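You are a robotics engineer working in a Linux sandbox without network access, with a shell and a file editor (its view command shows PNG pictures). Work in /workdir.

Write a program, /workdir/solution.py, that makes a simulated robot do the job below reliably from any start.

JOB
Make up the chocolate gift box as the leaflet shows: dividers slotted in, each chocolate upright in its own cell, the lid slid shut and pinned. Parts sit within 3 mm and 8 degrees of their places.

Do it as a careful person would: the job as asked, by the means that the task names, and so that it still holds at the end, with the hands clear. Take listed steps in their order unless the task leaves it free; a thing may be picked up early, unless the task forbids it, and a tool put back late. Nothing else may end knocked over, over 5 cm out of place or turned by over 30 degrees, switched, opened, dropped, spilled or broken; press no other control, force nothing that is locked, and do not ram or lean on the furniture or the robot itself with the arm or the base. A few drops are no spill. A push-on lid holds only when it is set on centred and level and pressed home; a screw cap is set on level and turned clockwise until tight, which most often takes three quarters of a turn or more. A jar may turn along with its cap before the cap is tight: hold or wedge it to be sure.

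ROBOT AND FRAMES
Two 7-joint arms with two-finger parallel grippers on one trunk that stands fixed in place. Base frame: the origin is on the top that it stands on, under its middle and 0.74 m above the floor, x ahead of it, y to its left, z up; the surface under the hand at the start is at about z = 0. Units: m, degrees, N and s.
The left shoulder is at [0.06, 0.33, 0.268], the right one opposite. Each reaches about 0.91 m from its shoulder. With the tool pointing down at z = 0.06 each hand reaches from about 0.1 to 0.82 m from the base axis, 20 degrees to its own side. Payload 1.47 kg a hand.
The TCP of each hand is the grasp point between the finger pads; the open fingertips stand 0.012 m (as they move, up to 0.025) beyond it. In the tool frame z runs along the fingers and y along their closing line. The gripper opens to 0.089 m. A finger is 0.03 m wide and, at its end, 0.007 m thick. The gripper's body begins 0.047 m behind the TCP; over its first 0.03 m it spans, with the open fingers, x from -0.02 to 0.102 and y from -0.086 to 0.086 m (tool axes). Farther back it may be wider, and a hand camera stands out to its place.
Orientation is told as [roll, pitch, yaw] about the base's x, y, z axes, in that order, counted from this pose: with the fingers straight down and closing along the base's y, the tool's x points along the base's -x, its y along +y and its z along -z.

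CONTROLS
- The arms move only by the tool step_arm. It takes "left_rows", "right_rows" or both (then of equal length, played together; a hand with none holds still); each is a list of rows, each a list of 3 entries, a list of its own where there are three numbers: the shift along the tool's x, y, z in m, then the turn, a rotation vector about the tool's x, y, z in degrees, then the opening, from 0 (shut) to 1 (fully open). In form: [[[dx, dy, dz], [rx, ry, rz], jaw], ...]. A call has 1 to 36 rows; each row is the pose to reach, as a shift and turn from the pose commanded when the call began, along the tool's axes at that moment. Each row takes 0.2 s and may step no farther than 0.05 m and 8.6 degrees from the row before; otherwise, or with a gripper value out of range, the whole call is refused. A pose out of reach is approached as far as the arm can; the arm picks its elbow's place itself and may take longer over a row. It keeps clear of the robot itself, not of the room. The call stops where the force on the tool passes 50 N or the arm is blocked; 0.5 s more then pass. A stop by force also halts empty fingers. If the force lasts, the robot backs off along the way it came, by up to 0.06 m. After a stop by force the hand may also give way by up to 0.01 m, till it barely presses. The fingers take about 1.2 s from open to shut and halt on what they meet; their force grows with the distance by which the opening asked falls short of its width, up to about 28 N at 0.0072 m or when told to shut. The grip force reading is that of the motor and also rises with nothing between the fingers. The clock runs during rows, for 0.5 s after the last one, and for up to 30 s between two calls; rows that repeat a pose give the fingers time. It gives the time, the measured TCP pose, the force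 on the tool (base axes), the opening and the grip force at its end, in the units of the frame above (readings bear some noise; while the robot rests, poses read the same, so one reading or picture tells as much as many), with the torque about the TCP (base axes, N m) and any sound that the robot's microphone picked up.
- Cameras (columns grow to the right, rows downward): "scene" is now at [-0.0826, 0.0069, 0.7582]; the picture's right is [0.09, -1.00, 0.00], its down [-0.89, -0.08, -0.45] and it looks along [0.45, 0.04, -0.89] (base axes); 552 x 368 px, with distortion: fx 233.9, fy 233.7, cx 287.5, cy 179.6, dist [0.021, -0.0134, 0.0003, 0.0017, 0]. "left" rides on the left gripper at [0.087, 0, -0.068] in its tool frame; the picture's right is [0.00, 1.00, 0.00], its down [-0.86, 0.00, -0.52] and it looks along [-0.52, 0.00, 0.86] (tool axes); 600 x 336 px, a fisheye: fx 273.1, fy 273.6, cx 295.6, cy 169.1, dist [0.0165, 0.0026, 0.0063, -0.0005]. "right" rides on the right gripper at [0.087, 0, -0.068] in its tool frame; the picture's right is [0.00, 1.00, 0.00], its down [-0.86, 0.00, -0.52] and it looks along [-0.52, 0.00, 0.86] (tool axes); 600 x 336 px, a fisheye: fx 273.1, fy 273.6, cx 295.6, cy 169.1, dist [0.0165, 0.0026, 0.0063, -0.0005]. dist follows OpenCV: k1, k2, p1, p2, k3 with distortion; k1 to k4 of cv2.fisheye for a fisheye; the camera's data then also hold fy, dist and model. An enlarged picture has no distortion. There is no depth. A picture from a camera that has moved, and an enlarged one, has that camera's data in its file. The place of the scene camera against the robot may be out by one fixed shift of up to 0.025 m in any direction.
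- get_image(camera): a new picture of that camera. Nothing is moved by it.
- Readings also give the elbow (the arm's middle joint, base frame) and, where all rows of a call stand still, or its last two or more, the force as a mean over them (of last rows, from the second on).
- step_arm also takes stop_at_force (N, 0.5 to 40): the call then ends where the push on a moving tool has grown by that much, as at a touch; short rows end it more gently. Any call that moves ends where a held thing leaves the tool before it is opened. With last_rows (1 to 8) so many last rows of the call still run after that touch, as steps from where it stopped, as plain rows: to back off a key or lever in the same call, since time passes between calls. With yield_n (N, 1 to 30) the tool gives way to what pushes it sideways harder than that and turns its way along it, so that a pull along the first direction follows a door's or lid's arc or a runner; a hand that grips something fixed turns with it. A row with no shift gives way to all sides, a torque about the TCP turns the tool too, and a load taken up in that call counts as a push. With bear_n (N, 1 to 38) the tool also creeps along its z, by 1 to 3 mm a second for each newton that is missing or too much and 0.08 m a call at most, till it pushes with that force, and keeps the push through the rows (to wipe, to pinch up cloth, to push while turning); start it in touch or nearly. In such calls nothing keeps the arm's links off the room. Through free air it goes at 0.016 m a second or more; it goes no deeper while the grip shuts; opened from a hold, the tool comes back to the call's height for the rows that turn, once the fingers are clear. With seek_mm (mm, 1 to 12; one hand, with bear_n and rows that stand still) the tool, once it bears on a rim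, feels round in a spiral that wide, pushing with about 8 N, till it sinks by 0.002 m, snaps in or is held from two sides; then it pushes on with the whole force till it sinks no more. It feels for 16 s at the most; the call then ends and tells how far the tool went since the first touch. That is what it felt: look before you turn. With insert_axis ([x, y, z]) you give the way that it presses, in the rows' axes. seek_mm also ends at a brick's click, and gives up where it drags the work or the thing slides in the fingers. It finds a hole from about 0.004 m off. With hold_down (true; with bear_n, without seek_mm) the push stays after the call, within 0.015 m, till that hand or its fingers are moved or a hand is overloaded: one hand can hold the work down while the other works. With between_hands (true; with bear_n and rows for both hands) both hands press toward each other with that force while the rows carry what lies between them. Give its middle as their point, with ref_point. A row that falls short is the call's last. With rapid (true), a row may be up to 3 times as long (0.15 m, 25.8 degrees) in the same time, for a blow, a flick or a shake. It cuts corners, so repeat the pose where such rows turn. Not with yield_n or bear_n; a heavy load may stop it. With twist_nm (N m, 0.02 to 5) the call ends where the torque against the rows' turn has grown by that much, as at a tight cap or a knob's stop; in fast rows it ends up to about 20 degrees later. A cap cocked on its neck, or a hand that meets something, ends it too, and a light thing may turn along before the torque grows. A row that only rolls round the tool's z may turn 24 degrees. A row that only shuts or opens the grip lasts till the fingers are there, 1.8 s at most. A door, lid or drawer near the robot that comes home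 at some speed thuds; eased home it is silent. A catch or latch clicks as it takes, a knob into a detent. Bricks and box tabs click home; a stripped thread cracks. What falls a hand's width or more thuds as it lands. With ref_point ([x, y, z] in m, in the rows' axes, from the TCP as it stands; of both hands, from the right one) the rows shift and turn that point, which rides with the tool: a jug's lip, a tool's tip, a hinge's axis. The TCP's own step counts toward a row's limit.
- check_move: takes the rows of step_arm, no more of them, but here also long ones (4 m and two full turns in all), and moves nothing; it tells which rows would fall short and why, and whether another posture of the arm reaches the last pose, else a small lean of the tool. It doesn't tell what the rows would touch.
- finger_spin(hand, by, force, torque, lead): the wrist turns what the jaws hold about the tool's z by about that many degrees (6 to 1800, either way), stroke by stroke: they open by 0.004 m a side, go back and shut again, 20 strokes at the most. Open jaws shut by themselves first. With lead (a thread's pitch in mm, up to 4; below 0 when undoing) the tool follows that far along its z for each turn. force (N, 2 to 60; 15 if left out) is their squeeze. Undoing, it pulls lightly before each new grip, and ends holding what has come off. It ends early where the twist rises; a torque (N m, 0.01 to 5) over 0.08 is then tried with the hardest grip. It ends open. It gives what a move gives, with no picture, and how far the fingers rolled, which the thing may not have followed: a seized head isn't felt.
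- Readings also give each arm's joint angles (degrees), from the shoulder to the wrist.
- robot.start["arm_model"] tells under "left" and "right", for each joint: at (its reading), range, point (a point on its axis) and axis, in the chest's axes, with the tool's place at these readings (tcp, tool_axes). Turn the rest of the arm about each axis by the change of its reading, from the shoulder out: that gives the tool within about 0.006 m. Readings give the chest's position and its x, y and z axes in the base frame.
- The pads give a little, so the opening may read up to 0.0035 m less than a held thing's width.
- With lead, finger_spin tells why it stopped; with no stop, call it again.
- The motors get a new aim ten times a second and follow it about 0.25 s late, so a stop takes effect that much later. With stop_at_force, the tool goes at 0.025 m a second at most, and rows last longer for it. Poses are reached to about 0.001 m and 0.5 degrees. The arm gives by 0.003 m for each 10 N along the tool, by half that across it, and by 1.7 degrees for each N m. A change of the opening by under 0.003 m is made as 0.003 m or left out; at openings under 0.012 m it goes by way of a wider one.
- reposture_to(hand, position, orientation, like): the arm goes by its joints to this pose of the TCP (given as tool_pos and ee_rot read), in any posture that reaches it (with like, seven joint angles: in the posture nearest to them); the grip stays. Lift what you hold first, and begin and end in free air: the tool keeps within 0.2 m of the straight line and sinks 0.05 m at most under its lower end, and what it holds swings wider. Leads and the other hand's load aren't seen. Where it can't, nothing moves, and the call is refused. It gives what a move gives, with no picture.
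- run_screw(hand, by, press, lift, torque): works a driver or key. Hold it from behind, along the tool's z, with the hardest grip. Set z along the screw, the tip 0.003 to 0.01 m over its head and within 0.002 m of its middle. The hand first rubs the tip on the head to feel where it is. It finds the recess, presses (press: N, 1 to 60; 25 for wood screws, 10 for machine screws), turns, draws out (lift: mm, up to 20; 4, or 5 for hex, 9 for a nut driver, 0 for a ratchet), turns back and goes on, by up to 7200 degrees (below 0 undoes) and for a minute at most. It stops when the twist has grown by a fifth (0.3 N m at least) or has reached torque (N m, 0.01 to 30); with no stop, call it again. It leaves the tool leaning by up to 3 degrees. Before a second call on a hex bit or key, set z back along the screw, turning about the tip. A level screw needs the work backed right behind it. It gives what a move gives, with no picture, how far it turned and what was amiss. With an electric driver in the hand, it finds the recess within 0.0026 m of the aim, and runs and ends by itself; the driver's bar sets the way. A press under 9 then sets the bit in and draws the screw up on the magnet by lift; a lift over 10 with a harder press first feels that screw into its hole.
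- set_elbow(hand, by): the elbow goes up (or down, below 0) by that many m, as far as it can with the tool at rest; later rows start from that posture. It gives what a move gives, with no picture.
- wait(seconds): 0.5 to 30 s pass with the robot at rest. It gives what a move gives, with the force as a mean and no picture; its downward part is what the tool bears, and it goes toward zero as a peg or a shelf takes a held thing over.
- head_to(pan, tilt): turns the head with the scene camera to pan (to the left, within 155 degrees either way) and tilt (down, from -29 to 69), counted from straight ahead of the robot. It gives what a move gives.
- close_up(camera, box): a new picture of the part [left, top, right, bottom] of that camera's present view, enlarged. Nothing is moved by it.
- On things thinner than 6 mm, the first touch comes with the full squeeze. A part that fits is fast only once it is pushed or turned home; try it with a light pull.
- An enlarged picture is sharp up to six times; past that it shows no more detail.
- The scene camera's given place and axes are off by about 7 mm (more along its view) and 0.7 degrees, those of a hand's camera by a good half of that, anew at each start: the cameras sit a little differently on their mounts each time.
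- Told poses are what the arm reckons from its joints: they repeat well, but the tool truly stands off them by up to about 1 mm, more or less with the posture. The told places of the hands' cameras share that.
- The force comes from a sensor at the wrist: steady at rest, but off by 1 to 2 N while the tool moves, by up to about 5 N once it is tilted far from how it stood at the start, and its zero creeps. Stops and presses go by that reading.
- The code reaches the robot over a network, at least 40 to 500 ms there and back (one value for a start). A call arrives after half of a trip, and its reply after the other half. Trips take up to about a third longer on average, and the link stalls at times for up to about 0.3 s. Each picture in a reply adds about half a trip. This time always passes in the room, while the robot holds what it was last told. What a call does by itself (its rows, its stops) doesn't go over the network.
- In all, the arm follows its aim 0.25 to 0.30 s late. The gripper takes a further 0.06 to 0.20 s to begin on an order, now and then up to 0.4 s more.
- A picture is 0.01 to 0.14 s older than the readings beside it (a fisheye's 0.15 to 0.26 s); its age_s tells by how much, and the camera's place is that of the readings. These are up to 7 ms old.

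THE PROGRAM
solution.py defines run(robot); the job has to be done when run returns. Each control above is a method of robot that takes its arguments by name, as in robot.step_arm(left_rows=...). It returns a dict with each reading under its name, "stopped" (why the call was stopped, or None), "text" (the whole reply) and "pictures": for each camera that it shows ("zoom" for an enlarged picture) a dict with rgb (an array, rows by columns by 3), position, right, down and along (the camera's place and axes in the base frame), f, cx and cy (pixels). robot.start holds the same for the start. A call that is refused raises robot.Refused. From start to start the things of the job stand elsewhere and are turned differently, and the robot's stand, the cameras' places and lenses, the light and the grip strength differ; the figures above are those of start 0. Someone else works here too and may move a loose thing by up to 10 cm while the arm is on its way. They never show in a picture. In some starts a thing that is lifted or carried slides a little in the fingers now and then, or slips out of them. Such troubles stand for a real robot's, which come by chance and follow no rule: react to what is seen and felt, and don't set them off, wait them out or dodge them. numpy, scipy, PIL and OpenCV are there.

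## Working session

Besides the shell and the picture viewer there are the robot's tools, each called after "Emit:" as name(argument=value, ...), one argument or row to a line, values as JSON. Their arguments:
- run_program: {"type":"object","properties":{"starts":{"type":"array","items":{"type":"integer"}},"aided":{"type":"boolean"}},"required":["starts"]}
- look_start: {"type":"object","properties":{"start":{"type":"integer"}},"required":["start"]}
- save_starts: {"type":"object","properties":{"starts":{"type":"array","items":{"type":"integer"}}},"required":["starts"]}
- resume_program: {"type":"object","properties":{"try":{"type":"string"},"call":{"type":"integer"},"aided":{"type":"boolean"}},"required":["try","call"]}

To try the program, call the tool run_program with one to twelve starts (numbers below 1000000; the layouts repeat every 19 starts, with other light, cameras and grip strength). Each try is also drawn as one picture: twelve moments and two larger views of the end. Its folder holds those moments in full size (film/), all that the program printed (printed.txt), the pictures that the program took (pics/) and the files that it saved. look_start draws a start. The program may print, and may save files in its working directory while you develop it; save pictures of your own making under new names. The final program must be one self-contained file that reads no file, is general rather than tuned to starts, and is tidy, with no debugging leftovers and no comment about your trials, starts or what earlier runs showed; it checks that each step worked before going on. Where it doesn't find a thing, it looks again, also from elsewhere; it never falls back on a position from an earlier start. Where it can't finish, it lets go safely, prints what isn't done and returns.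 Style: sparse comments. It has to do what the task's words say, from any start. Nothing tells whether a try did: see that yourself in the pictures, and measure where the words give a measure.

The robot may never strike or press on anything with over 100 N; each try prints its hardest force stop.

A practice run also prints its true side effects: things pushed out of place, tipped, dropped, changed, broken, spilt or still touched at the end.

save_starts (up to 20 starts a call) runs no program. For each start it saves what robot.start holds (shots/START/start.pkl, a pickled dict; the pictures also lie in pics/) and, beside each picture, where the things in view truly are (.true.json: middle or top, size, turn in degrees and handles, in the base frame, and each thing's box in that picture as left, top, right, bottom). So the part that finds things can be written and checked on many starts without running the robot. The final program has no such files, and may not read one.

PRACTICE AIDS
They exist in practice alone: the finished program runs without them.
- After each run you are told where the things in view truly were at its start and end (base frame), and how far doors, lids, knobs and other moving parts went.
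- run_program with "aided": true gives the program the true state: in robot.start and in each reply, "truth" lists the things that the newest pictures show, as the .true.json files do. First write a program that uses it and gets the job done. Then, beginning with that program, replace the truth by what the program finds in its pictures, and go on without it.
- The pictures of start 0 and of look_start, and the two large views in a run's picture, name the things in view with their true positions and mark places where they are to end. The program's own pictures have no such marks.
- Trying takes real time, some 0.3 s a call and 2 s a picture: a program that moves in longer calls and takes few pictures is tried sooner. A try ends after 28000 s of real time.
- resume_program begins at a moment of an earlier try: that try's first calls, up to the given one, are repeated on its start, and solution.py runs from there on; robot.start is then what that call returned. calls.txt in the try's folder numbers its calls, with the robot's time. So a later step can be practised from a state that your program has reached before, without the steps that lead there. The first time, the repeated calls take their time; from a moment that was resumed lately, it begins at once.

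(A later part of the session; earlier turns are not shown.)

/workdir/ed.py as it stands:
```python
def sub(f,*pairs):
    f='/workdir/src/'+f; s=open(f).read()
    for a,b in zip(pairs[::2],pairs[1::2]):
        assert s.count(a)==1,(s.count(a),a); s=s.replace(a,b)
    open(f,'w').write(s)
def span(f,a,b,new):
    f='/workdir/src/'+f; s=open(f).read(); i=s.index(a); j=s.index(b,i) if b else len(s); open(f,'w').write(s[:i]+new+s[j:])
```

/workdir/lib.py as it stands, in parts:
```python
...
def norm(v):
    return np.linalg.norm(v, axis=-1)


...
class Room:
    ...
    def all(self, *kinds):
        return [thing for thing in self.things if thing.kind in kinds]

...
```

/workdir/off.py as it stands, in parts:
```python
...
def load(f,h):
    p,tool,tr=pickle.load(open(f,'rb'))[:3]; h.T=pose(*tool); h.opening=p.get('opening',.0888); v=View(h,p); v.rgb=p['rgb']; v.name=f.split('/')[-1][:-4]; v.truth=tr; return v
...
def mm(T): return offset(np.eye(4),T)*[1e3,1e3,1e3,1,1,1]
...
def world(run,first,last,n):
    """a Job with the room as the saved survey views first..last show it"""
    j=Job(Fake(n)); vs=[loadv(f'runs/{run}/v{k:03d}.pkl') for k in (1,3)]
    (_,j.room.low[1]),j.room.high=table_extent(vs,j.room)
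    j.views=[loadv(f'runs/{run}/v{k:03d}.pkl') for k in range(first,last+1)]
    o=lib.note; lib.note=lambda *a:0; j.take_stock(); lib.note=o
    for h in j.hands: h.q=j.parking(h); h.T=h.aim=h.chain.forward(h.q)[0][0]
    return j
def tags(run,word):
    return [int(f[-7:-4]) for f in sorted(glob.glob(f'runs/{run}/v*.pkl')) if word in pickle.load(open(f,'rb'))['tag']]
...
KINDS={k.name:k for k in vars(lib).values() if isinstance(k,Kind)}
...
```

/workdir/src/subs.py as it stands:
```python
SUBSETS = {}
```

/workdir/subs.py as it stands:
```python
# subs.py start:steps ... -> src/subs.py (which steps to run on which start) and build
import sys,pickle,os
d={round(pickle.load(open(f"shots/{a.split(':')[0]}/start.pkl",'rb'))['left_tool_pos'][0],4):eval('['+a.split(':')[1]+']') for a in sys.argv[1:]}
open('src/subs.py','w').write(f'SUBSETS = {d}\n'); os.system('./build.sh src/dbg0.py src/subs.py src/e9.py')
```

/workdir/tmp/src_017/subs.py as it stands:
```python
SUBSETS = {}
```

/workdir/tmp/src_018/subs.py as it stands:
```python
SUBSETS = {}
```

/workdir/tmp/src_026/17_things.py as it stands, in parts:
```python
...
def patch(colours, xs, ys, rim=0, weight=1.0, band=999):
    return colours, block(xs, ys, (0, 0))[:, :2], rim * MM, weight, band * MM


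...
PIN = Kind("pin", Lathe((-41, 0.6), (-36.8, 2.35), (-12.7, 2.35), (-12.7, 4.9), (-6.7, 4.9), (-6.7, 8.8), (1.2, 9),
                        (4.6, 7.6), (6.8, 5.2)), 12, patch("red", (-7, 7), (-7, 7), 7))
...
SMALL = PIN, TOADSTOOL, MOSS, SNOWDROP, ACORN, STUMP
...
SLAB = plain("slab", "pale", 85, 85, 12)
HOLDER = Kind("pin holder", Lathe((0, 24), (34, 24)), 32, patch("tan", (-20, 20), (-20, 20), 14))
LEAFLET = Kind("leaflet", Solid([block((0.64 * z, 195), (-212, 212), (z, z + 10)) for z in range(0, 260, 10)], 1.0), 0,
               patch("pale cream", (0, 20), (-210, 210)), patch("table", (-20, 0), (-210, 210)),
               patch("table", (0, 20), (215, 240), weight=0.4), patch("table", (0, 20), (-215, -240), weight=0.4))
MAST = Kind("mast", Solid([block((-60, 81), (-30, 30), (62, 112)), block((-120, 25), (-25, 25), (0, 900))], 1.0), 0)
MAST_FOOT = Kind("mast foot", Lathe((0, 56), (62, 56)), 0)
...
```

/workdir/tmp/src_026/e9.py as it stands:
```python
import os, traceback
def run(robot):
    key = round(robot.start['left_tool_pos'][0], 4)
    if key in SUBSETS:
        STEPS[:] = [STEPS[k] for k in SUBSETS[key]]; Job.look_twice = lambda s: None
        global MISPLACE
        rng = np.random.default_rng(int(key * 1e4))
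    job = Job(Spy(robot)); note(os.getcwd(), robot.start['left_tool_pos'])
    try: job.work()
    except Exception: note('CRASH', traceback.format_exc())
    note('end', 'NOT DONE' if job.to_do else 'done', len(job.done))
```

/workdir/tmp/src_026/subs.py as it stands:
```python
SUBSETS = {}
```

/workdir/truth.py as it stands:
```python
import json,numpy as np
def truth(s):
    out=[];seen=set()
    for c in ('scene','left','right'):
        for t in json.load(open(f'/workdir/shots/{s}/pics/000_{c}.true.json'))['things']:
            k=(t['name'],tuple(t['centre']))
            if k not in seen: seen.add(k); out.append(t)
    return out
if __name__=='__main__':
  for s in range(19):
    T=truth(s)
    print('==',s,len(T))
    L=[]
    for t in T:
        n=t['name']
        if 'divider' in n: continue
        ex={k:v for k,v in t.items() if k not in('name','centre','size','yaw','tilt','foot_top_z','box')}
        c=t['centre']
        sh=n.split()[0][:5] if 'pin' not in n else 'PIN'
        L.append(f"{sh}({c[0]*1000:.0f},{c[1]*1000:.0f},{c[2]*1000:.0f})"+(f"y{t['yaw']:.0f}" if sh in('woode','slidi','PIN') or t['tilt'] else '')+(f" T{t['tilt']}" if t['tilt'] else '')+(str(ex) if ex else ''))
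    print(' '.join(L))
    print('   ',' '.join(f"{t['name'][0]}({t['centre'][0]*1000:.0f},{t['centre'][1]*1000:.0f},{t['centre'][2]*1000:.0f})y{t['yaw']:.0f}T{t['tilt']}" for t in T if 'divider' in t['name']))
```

```bash
cd /workdir && for r in runs/026_* runs/021_*; do echo -n "${r#runs/}: "; grep -E '^ *[0-9]+ +[0-9]+ leaflet' $r/log.txt | sed -E 's/^ *[0-9]+ +[0-9]+ leaflet //; s/\.[0-9]* +/ /2g; s/\.[0-9]* *\]/]/; s/  +/ /g' | head -5 | tr '\n' ';'; echo; done; python3 - <<'EOF'
from off import *
print(tags('026_start43','overview'), tags('026_start46','overview'))
EOF
cat vw.py
```

```text
026_start38: 2.4 [488 -35 5];2.39 [488 -31 4];2.4 [489 -33 5 ];2.75 [488 -31 5];
026_start39: 2.3 [520 -89 -1];2.29 [518 -91 0 ];2.31 [518 -89 0 ];
026_start40: 2.34 [466 -91 1 ];2.36 [468 -90 0 ];2.37 [466 -93 -1 ];2.75 [464 -93 -1];
026_start42: 2.7 [ 357 -101 -6 ];2.74 [ 362 -102 -7 ];2.76 [ 362 -100 -7 ];2.73 [364 -98 -6 ];2.75 [368 -83 -5 ];
026_start43: 2.17 [213 258 -1 ];2.22 [ 480 -109 6];2.28 [ 473 -105 4 ];2.75 [ 474 -105 4 ];
026_start45: 2.25 [516 0 1 ];2.32 [516 -1 1];2.35 [518 -1 2 ];2.75 [520 3 1];
026_start46: 2.17 [260 163 1 ];2.16 [260 84 -1 ];2.19 [532 -82 1 ];
026_start47: 2.25 [520 19 5 ];2.29 [520 18 5 ];2.34 [520 21 5];2.35 [520 21 5];
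026_start48: 2.33 [524 -57 -2];2.21 [264 306 -1 ];2.31 [522 -53 -2 ];2.76 [520 -53 -2];
026_start49: 2.53 [ 412 -142 -4 ];2.56 [ 409 -147 -3 ];2.58 [ 412 -146 -3 ];
026_start52: 2.3 [516 89 0 ];2.31 [514 89 1 ];2.35 [512 92 0];
026_start60: 2.3 [520 175 5];2.34 [520 173 5 ];2.36 [520 175 5];2.77 [520 173 5 ];2.61 [520 175 5];
021_start10: 2.2 [265 307 -1 ];2.3 [524 -54 -1 ];2.32 [521 -53 -2 ];
021_start11: 2.52 [ 414 -148 -2 ];2.51 [ 416 -148 -2];2.58 [ 412 -148 -3];
021_start12: 2.28 [524 52 1 ];2.27 [524 52 1 ];2.27 [521 52 0 ];2.75 [520 53 0 ];
021_start13: 2.7 [ 466 -229 1 ];2.74 [ 472 -229 -1 ];2.74 [ 472 -232 -1];2.66 [ 472 -232 0];
021_start14: 2.34 [510 93 0 ];2.35 [510 94 0 ];2.35 [512 92 1];
021_start15: 2.32 [528 0 0];2.28 [532 2 -1 ];2.34 [536 -2 1 ];2.56 [536 -4 1];
021_start16: 2.3 [520 -48 3];2.22 [516 -44 4];2.33 [513 -40 4 ];
021_start17: 2.28 [532 -56 -1];2.3 [532 -57 -1 ];2.29 [528 -58 -2 ];2.75 [530 -53 -2 ];2.67 [532 -56 -2];
021_start18: 2.69 [ 456 -248 3 ];2.72 [ 457 -246 2 ];2.71 [ 458 -246 2 ];
021_start4: 2.64 [ 364 -102 -6];2.67 [ 364 -103 -6 ];2.74 [ 362 -102 -6 ];2.74 [ 362 -102 -7 ];2.74 [364 -99 -6 ];
021_start5: 2.18 [213 252 -1 ];2.19 [ 476 -107 5];2.34 [ 474 -105 4 ];
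021_start6: 2.25 [ 500 -103 3 ];2.31 [ 504 -102 1];2.29 [ 502 -102 0 ];
[4, 5, 6, 7, 54, 55, 56, 57] [4, 5, 6, 7]
# vw.py out cols size run n1 n2 ... : montage of saved views
import sys,pickle,cv2,numpy as np
out,cols,size,run=sys.argv[1],int(sys.argv[2]),int(sys.argv[3]),sys.argv[4]
ims=[]
for a in sys.argv[5:]:
    if not a.lstrip('-').isdigit(): run=a; continue
    import glob
    fs=sorted(glob.glob(f'runs/{run}/v*.pkl')); f=fs[int(a)] if int(a)<0 else f'runs/{run}/v{int(a):03d}.pkl'
    d=pickle.load(open(f,'rb')); i=cv2.imdecode(d['jpg'],1); i=cv2.resize(i,(size,size),interpolation=cv2.INTER_AREA if size<600 else cv2.INTER_CUBIC)
    cv2.putText(i,f[5:-4].replace('start',''),(4,14),0,.45,(0,255,255),1); ims.append(i)
rows=-(-len(ims)//cols); M=np.zeros((size*rows,size*cols,3),np.uint8)
for k,i in enumerate(ims): M[k//cols*size:(k//cols+1)*size,k%cols*size:(k%cols+1)*size]=i
cv2.imwrite(out,M)
```

```bash
cd /workdir && python3 vw.py tmp/m.png 4 380 026_start46 4 5 6 7
```

```text
(no output)
```

View /workdir/tmp/m.png

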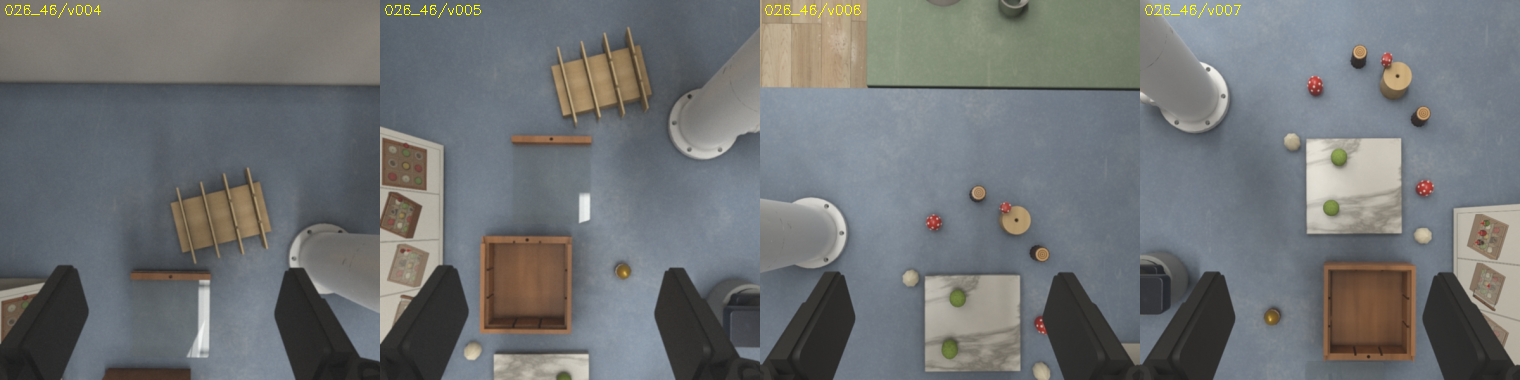

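```bash
cd /workdir && cat > tmp/e.py <<'EOF'
from ed import *
sub('17_things.py',"""               patch("pale cream", (0, 20), (-210, 210)), patch("table", (-20, 0), (-210, 210)),
               patch("table", (0, 20), (215, 240), weight=0.4), patch("table", (0, 20), (-215, -240), weight=0.4))""",
"""               patch("pale cream", (0, 20), (-210, 210)), patch("table", (-20, 0), (-210, 210)),
               patch("table", (5, 150), (-205, 205), weight=-2),
               patch("table", (0, 20), (215, 240), weight=0.4), patch("table", (0, 20), (-215, -240), weight=0.4))""")
EOF
python3 tmp/e.py && ./build.sh && cat > tmp/s.py <<'EOF'
from off import *
runs=sorted(glob.glob('runs/026_*')+glob.glob('runs/021_*')+glob.glob('runs/019_*')+glob.glob('runs/018_*'))
runs=[r[5:] for r in runs][int(sys.argv[1])::2]
res={}
for run in runs:
    n=int(run.split('start')[1])%19
    try: j=world(run,4,7,n)
    except Exception as e: print(run,'ERR',e); continue
    res[run]=([(t.kind.name,t.T) for t in j.room.things],j.room.low,j.room.high)
    tr=[t for t in truth(n) if ' choc' in t['name'] and 'box' not in t['name'] or 'lock pin' in t['name']]
    sm=j.room.all(*SMALL); miss=[]
    for t in tr:
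        kind=PIN if 'pin' in t['name'] else KINDS[t['name'].split()[0]]
        c=[u for u in sm if u.kind is kind and norm((u.T[:3,3]-t['centre'])[:2])<.03]
        if c: sm.remove(c[0])
        else: miss.append('%s(%.0f,%.0f)'%(kind.name,*(np.array(t['centre'])[:2]*1e3)))
    print(run[:3],n,' '.join('%s(%.0f,%.0f)'%(t.kind.name[:4],*mm(t.T)[:2]) for t in j.room.all(LEAFLET,SLAB,HOLDER)),'MISS',*miss,'EXTRA',*['%s(%.0f,%.0f)'%(u.kind.name,*mm(u.T)[:2]) for u in sm],flush=True)
pickle.dump(res,open(f'tmp/res{sys.argv[1]}.pkl','wb'))
EOF
(python3 tmp/s.py 0 > tmp/c0.txt 2>&1 &) ; python3 tmp/s.py 1 > tmp/c1.txt 2>&1; sleep 15; cat tmp/c0.txt tmp/c1.txt | sort -k2 -n
```

```text
2015 solution.py
018 0 leaf(490,-31) slab(346,287) pin (346,431) MISS EXTRA
019_start14 ERR [Errno 2] No such file or directory: 'runs/019_start14/v001.pkl'
026 0 leaf(488,-35) slab(346,281) pin (346,425) MISS EXTRA
026 1 leaf(520,-89) slab(256,172) pin (347,330) MISS EXTRA
026 2 leaf(466,-91) slab(281,146) pin (295,281) MISS EXTRA
026 3 leaf(520,175) slab(254,259) pin (352,430) MISS EXTRA stump(150,83)
018 4 leaf(362,-100) slab(201,83) pin (201,227) MISS toadstool(60,-80) EXTRA pin(70,-80)
021 4 leaf(364,-102) slab(199,87) pin (199,231) MISS EXTRA
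026 4 leaf(358,-101) slab(193,87) pin (194,231) MISS toadstool(60,-80) EXTRA pin(62,-73)
018 5 leaf(478,-105) slab(298,137) pin (298,281) MISS EXTRA
021 5 leaf(476,-105) slab(298,137) pin (298,281) MISS EXTRA
026 5 leaf(480,-109) slab(299,136) pin (299,280) MISS EXTRA
018 6 leaf(500,-106) slab(338,183) pin (338,327) MISS EXTRA stump(143,-20) stump(281,2)
021 6 leaf(500,-104) slab(338,183) pin (338,327) MISS EXTRA
018 7 leaf(522,2) slab(351,183) pin (351,327) MISS EXTRA
026 7 leaf(516,1) slab(349,188) pin (349,331) MISS EXTRA
018 8 leaf(530,-78) slab(351,172) pin (421,353) MISS EXTRA
026 8 leaf(532,-82) slab(347,171) pin (418,352) MISS EXTRA
018 9 leaf(524,24) slab(359,174) pin (351,330) MISS EXTRA
026 9 leaf(520,19) slab(351,176) pin (345,331) MISS EXTRA stump(153,-27) snowdrop(215,-27)
018 10 leaf(524,-51) slab(352,189) pin (352,334) MISS EXTRA
021 10 leaf(524,-51) slab(352,189) pin (352,334) MISS EXTRA
026 10 leaf(524,-57) slab(351,180) pin (351,326) MISS EXTRA
018 11 leaf(414,-148) slab(248,84) pin (248,228) MISS EXTRA
021 11 leaf(414,-148) slab(248,84) pin (248,228) MISS EXTRA
026 11 leaf(412,-143) slab(248,89) pin (249,233) MISS EXTRA
021 12 leaf(524,53) slab(349,183) pin (349,327) MISS EXTRA
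021 13 leaf(466,-230) slab(289,1) pin (290,133) MISS EXTRA
018 14 leaf(512,94) slab(349,287) pin (348,430) MISS EXTRA
021 14 leaf(510,94) slab(348,286) pin (348,430) MISS EXTRA
026 14 leaf(516,90) slab(353,283) pin (353,427) MISS EXTRA
018 15 leaf(528,0) slab(315,176) pin (344,330) MISS EXTRA
021 15 leaf(528,0) slab(315,177) pin (344,330) MISS EXTRA
021 16 leaf(520,-48) slab(282,181) pin (354,323) MISS EXTRA
018 17 leaf(532,-56) slab(347,188) pin (347,332) MISS EXTRA
021 17 leaf(532,-56) slab(347,188) pin (347,332) MISS EXTRA
021 18 leaf(456,-248) slab(235,-19) pin (294,127) MISS EXTRA
```

```bash
cd /workdir
python3 - <<'EOF'
import pickle
W=pickle.load(open('tmp/worlds.pkl','rb')); print(type(W))
R={**pickle.load(open('tmp/res0.pkl','rb')),**pickle.load(open('tmp/res1.pkl','rb'))}
for r in sorted(R):
    n=int(r.split('start')[1])%19
    if n in(5,8,10) and r[:3]=='026' or n==4 and r[:3]=='021' or n==9 and r[:3]=='018': W[n]=R[r]
pickle.dump(W,open('tmp/worlds.pkl','wb'))
EOF
for s in 0 1 2 3 4 5; do python3 tmp/c.py '[4,5,8,10,11,16]' $s; done | sort -n -s; sed -n '/^ 956/,/^1161/p' runs/026_start42/log.txt | grep -E 'SETB|REFUSED' | cut -c1-250
```

```text
<class 'dict'>
4 4s snow(320,50)T121:O0l acor(77,46)T108:O1r toad(82,95)T95:O0l stum(116,237)T0:O0l snow(68,-204)T0:O0r pin(16,189)T78:O0l
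4 3s snow(320,50)T121:O0l acor(77,46)T108:O1r toad(82,95)T95:O0l stum(116,237)T0:O0l snow(68,-204)T0:O0r pin(16,189)T78:O0l
4 4s snow(320,50)T121:O0l acor(77,46)T108:O1r toad(82,95)T95:O0l stum(116,237)T0:O0l snow(68,-204)T0:O0r pin(16,189)T78:O0l
4 5s snow(320,50)T121:O0l acor(77,46)T108:O1r toad(82,95)T95:O0l stum(116,237)T0:O0l snow(68,-204)T0:O0r pin(16,189)T78:O0l
4 3s snow(320,50)T121:O0l acor(77,46)T108:O0l toad(82,95)T95:O0l stum(116,237)T0:O0l snow(68,-204)T0:O0r pin(16,189)T78:O0l
4 5s snow(320,50)T121:O0l acor(77,46)T108:O1r toad(82,95)T95:O0l stum(116,237)T0:O0l snow(68,-204)T0:O0r pin(16,189)T78:O0l
5 5s stum(187,190)T0:O0l snow(403,19)T121:O0l snow(151,-186)T0:O0r pin(117,223)T78:O0l
5 5s stum(187,190)T0:O0l snow(403,19)T121:O0l snow(151,-186)T0:O0r pin(117,223)T78:O0l
5 5s stum(187,190)T0:O0l snow(403,19)T121:O0l snow(151,-186)T0:O0r pin(117,223)T78:O0l
5 5s stum(187,190)T0:O0l snow(403,19)T121:O0l snow(151,-186)T0:O0r pin(117,223)T78:O0l
5 4s stum(187,190)T0:O0l snow(403,19)T121:O0l snow(151,-186)T0:O0r pin(117,223)T78:O0l
5 5s stum(187,190)T0:O0l snow(403,19)T121:O0l snow(151,-186)T0:O0r pin(117,223)T78:O0l
8 3s 
8 4s 
8 4s 
8 4s 
8 2s 
8 4s 
10 2s toad(405,68)T95:O0l snow(221,266)T0:O0l
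10 4s toad(405,68)T95:O0l snow(221,266)T0:O0l
10 4s toad(405,68)T95:O1l snow(221,266)T0:O0l
10 4s toad(405,68)T95:O1l snow(221,266)T0:O0l
10 3s toad(405,68)T95:O1l snow(221,266)T0:O0l
10 4s toad(405,68)T95:O1l snow(221,266)T0:O0l
11 4s moss(238,313)T0:O0l snow(126,178)T0:O0l moss(141,-174)T0:O0r toad(318,-33)T95:O1r pin(324,358)T78:O0l
11 6s moss(238,313)T0:O0l snow(126,178)T0:O0l moss(141,-174)T0:O0r toad(318,-33)T95:O1r pin(324,358)T78:O0l
11 6s moss(238,313)T0:O0l snow(126,178)T0:O0l moss(141,-174)T0:O0r toad(318,-33)T95:O1r pin(324,358)T78:O0l
11 4s moss(238,313)T0:O0l snow(126,178)T0:O0l moss(141,-174)T0:O0r toad(318,-33)T95:O0r pin(324,358)T78:O0l
11 6s moss(238,313)T0:O0l snow(126,178)T0:O0l moss(141,-174)T0:O0r toad(318,-33)T95:O0r pin(324,358)T78:O0l
11 6s moss(238,313)T0:O0l snow(126,178)T0:O0l moss(141,-174)T0:O0r toad(318,-33)T95:O0r pin(324,358)T78:O0l
16 3s toad(172,201)T0:O0l snow(255,70)T121:O0l toad(232,307)T126:O0l snow(392,213)T121:O0l
16 4s toad(172,201)T0:O0l snow(255,70)T121:O0l toad(232,307)T126:O1l snow(392,213)T121:O0l
16 4s toad(172,201)T0:O0l snow(255,70)T121:O0l toad(232,307)T126:O0l snow(392,213)T121:O0l
16 2s toad(172,201)T0:O0l snow(255,70)T121:O0l toad(232,307)T126:O0l snow(392,213)T121:O0l
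16 4s toad(172,201)T0:O0l snow(255,70)T121:O0l toad(232,307)T126:O0l snow(392,213)T121:O0l
16 4s toad(172,201)T0:O0l snow(255,70)T121:O0l toad(232,307)T126:O1l snow(392,213)T121:O0l
 973 1274 REFUSED reposture_to it found no way there; nothing moved right [0.08 0.05 0.16] [ 83.38  11.25  -0.31 113.48   6.58  84.67  10.73]
 975 1275 REFUSED reposture_to it found no way there; nothing moved right [0.08 0.05 0.16] [ 83.38  11.25  -0.31 113.48   6.58  84.67  10.73]
 976 1276 REFUSED reposture_to it found no way there; nothing moved right [0.08 0.05 0.16] [ 83.38  11.25  -0.31 113.48   6.58  84.67  10.73]
 978 1277 REFUSED reposture_to it found no way there; nothing moved right [0.08 0.05 0.16] [ 83.38  11.25  -0.31 113.48   6.58  84.67  10.73]
 989 1286 REFUSED reposture_to it found no way there; nothing moved right [0.08 0.05 0.16] [ 83.39  11.25  -0.31 113.52   6.58  84.62  10.73]
 992 1288 REFUSED reposture_to it found no way there; nothing moved right [0.08 0.05 0.16] [ 83.39  11.25  -0.31 113.52   6.58  84.62  10.73]
 994 1289 REFUSED reposture_to it found no way there; nothing moved right [0.08 0.05 0.16] [ 83.39  11.25  -0.31 113.52   6.58  84.62  10.73]
 995 1291 REFUSED reposture_to it found no way there; nothing moved right [0.08 0.05 0.16] [ 83.39  11.25  -0.31 113.52   6.58  84.62  10.73]
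 995 1293 SETBACK there is no room for the fingers beside the acorn
```

```bash
cd /workdir && python3 subs.py && rm -rf tmp/src_027 && cp -r src tmp/src_027 && df -h . | tail -1 && du -sh runs
```

```text
2072 solution.py
/dev/vda        252G  9.1G   73G  12% /
7.6G	runs
```

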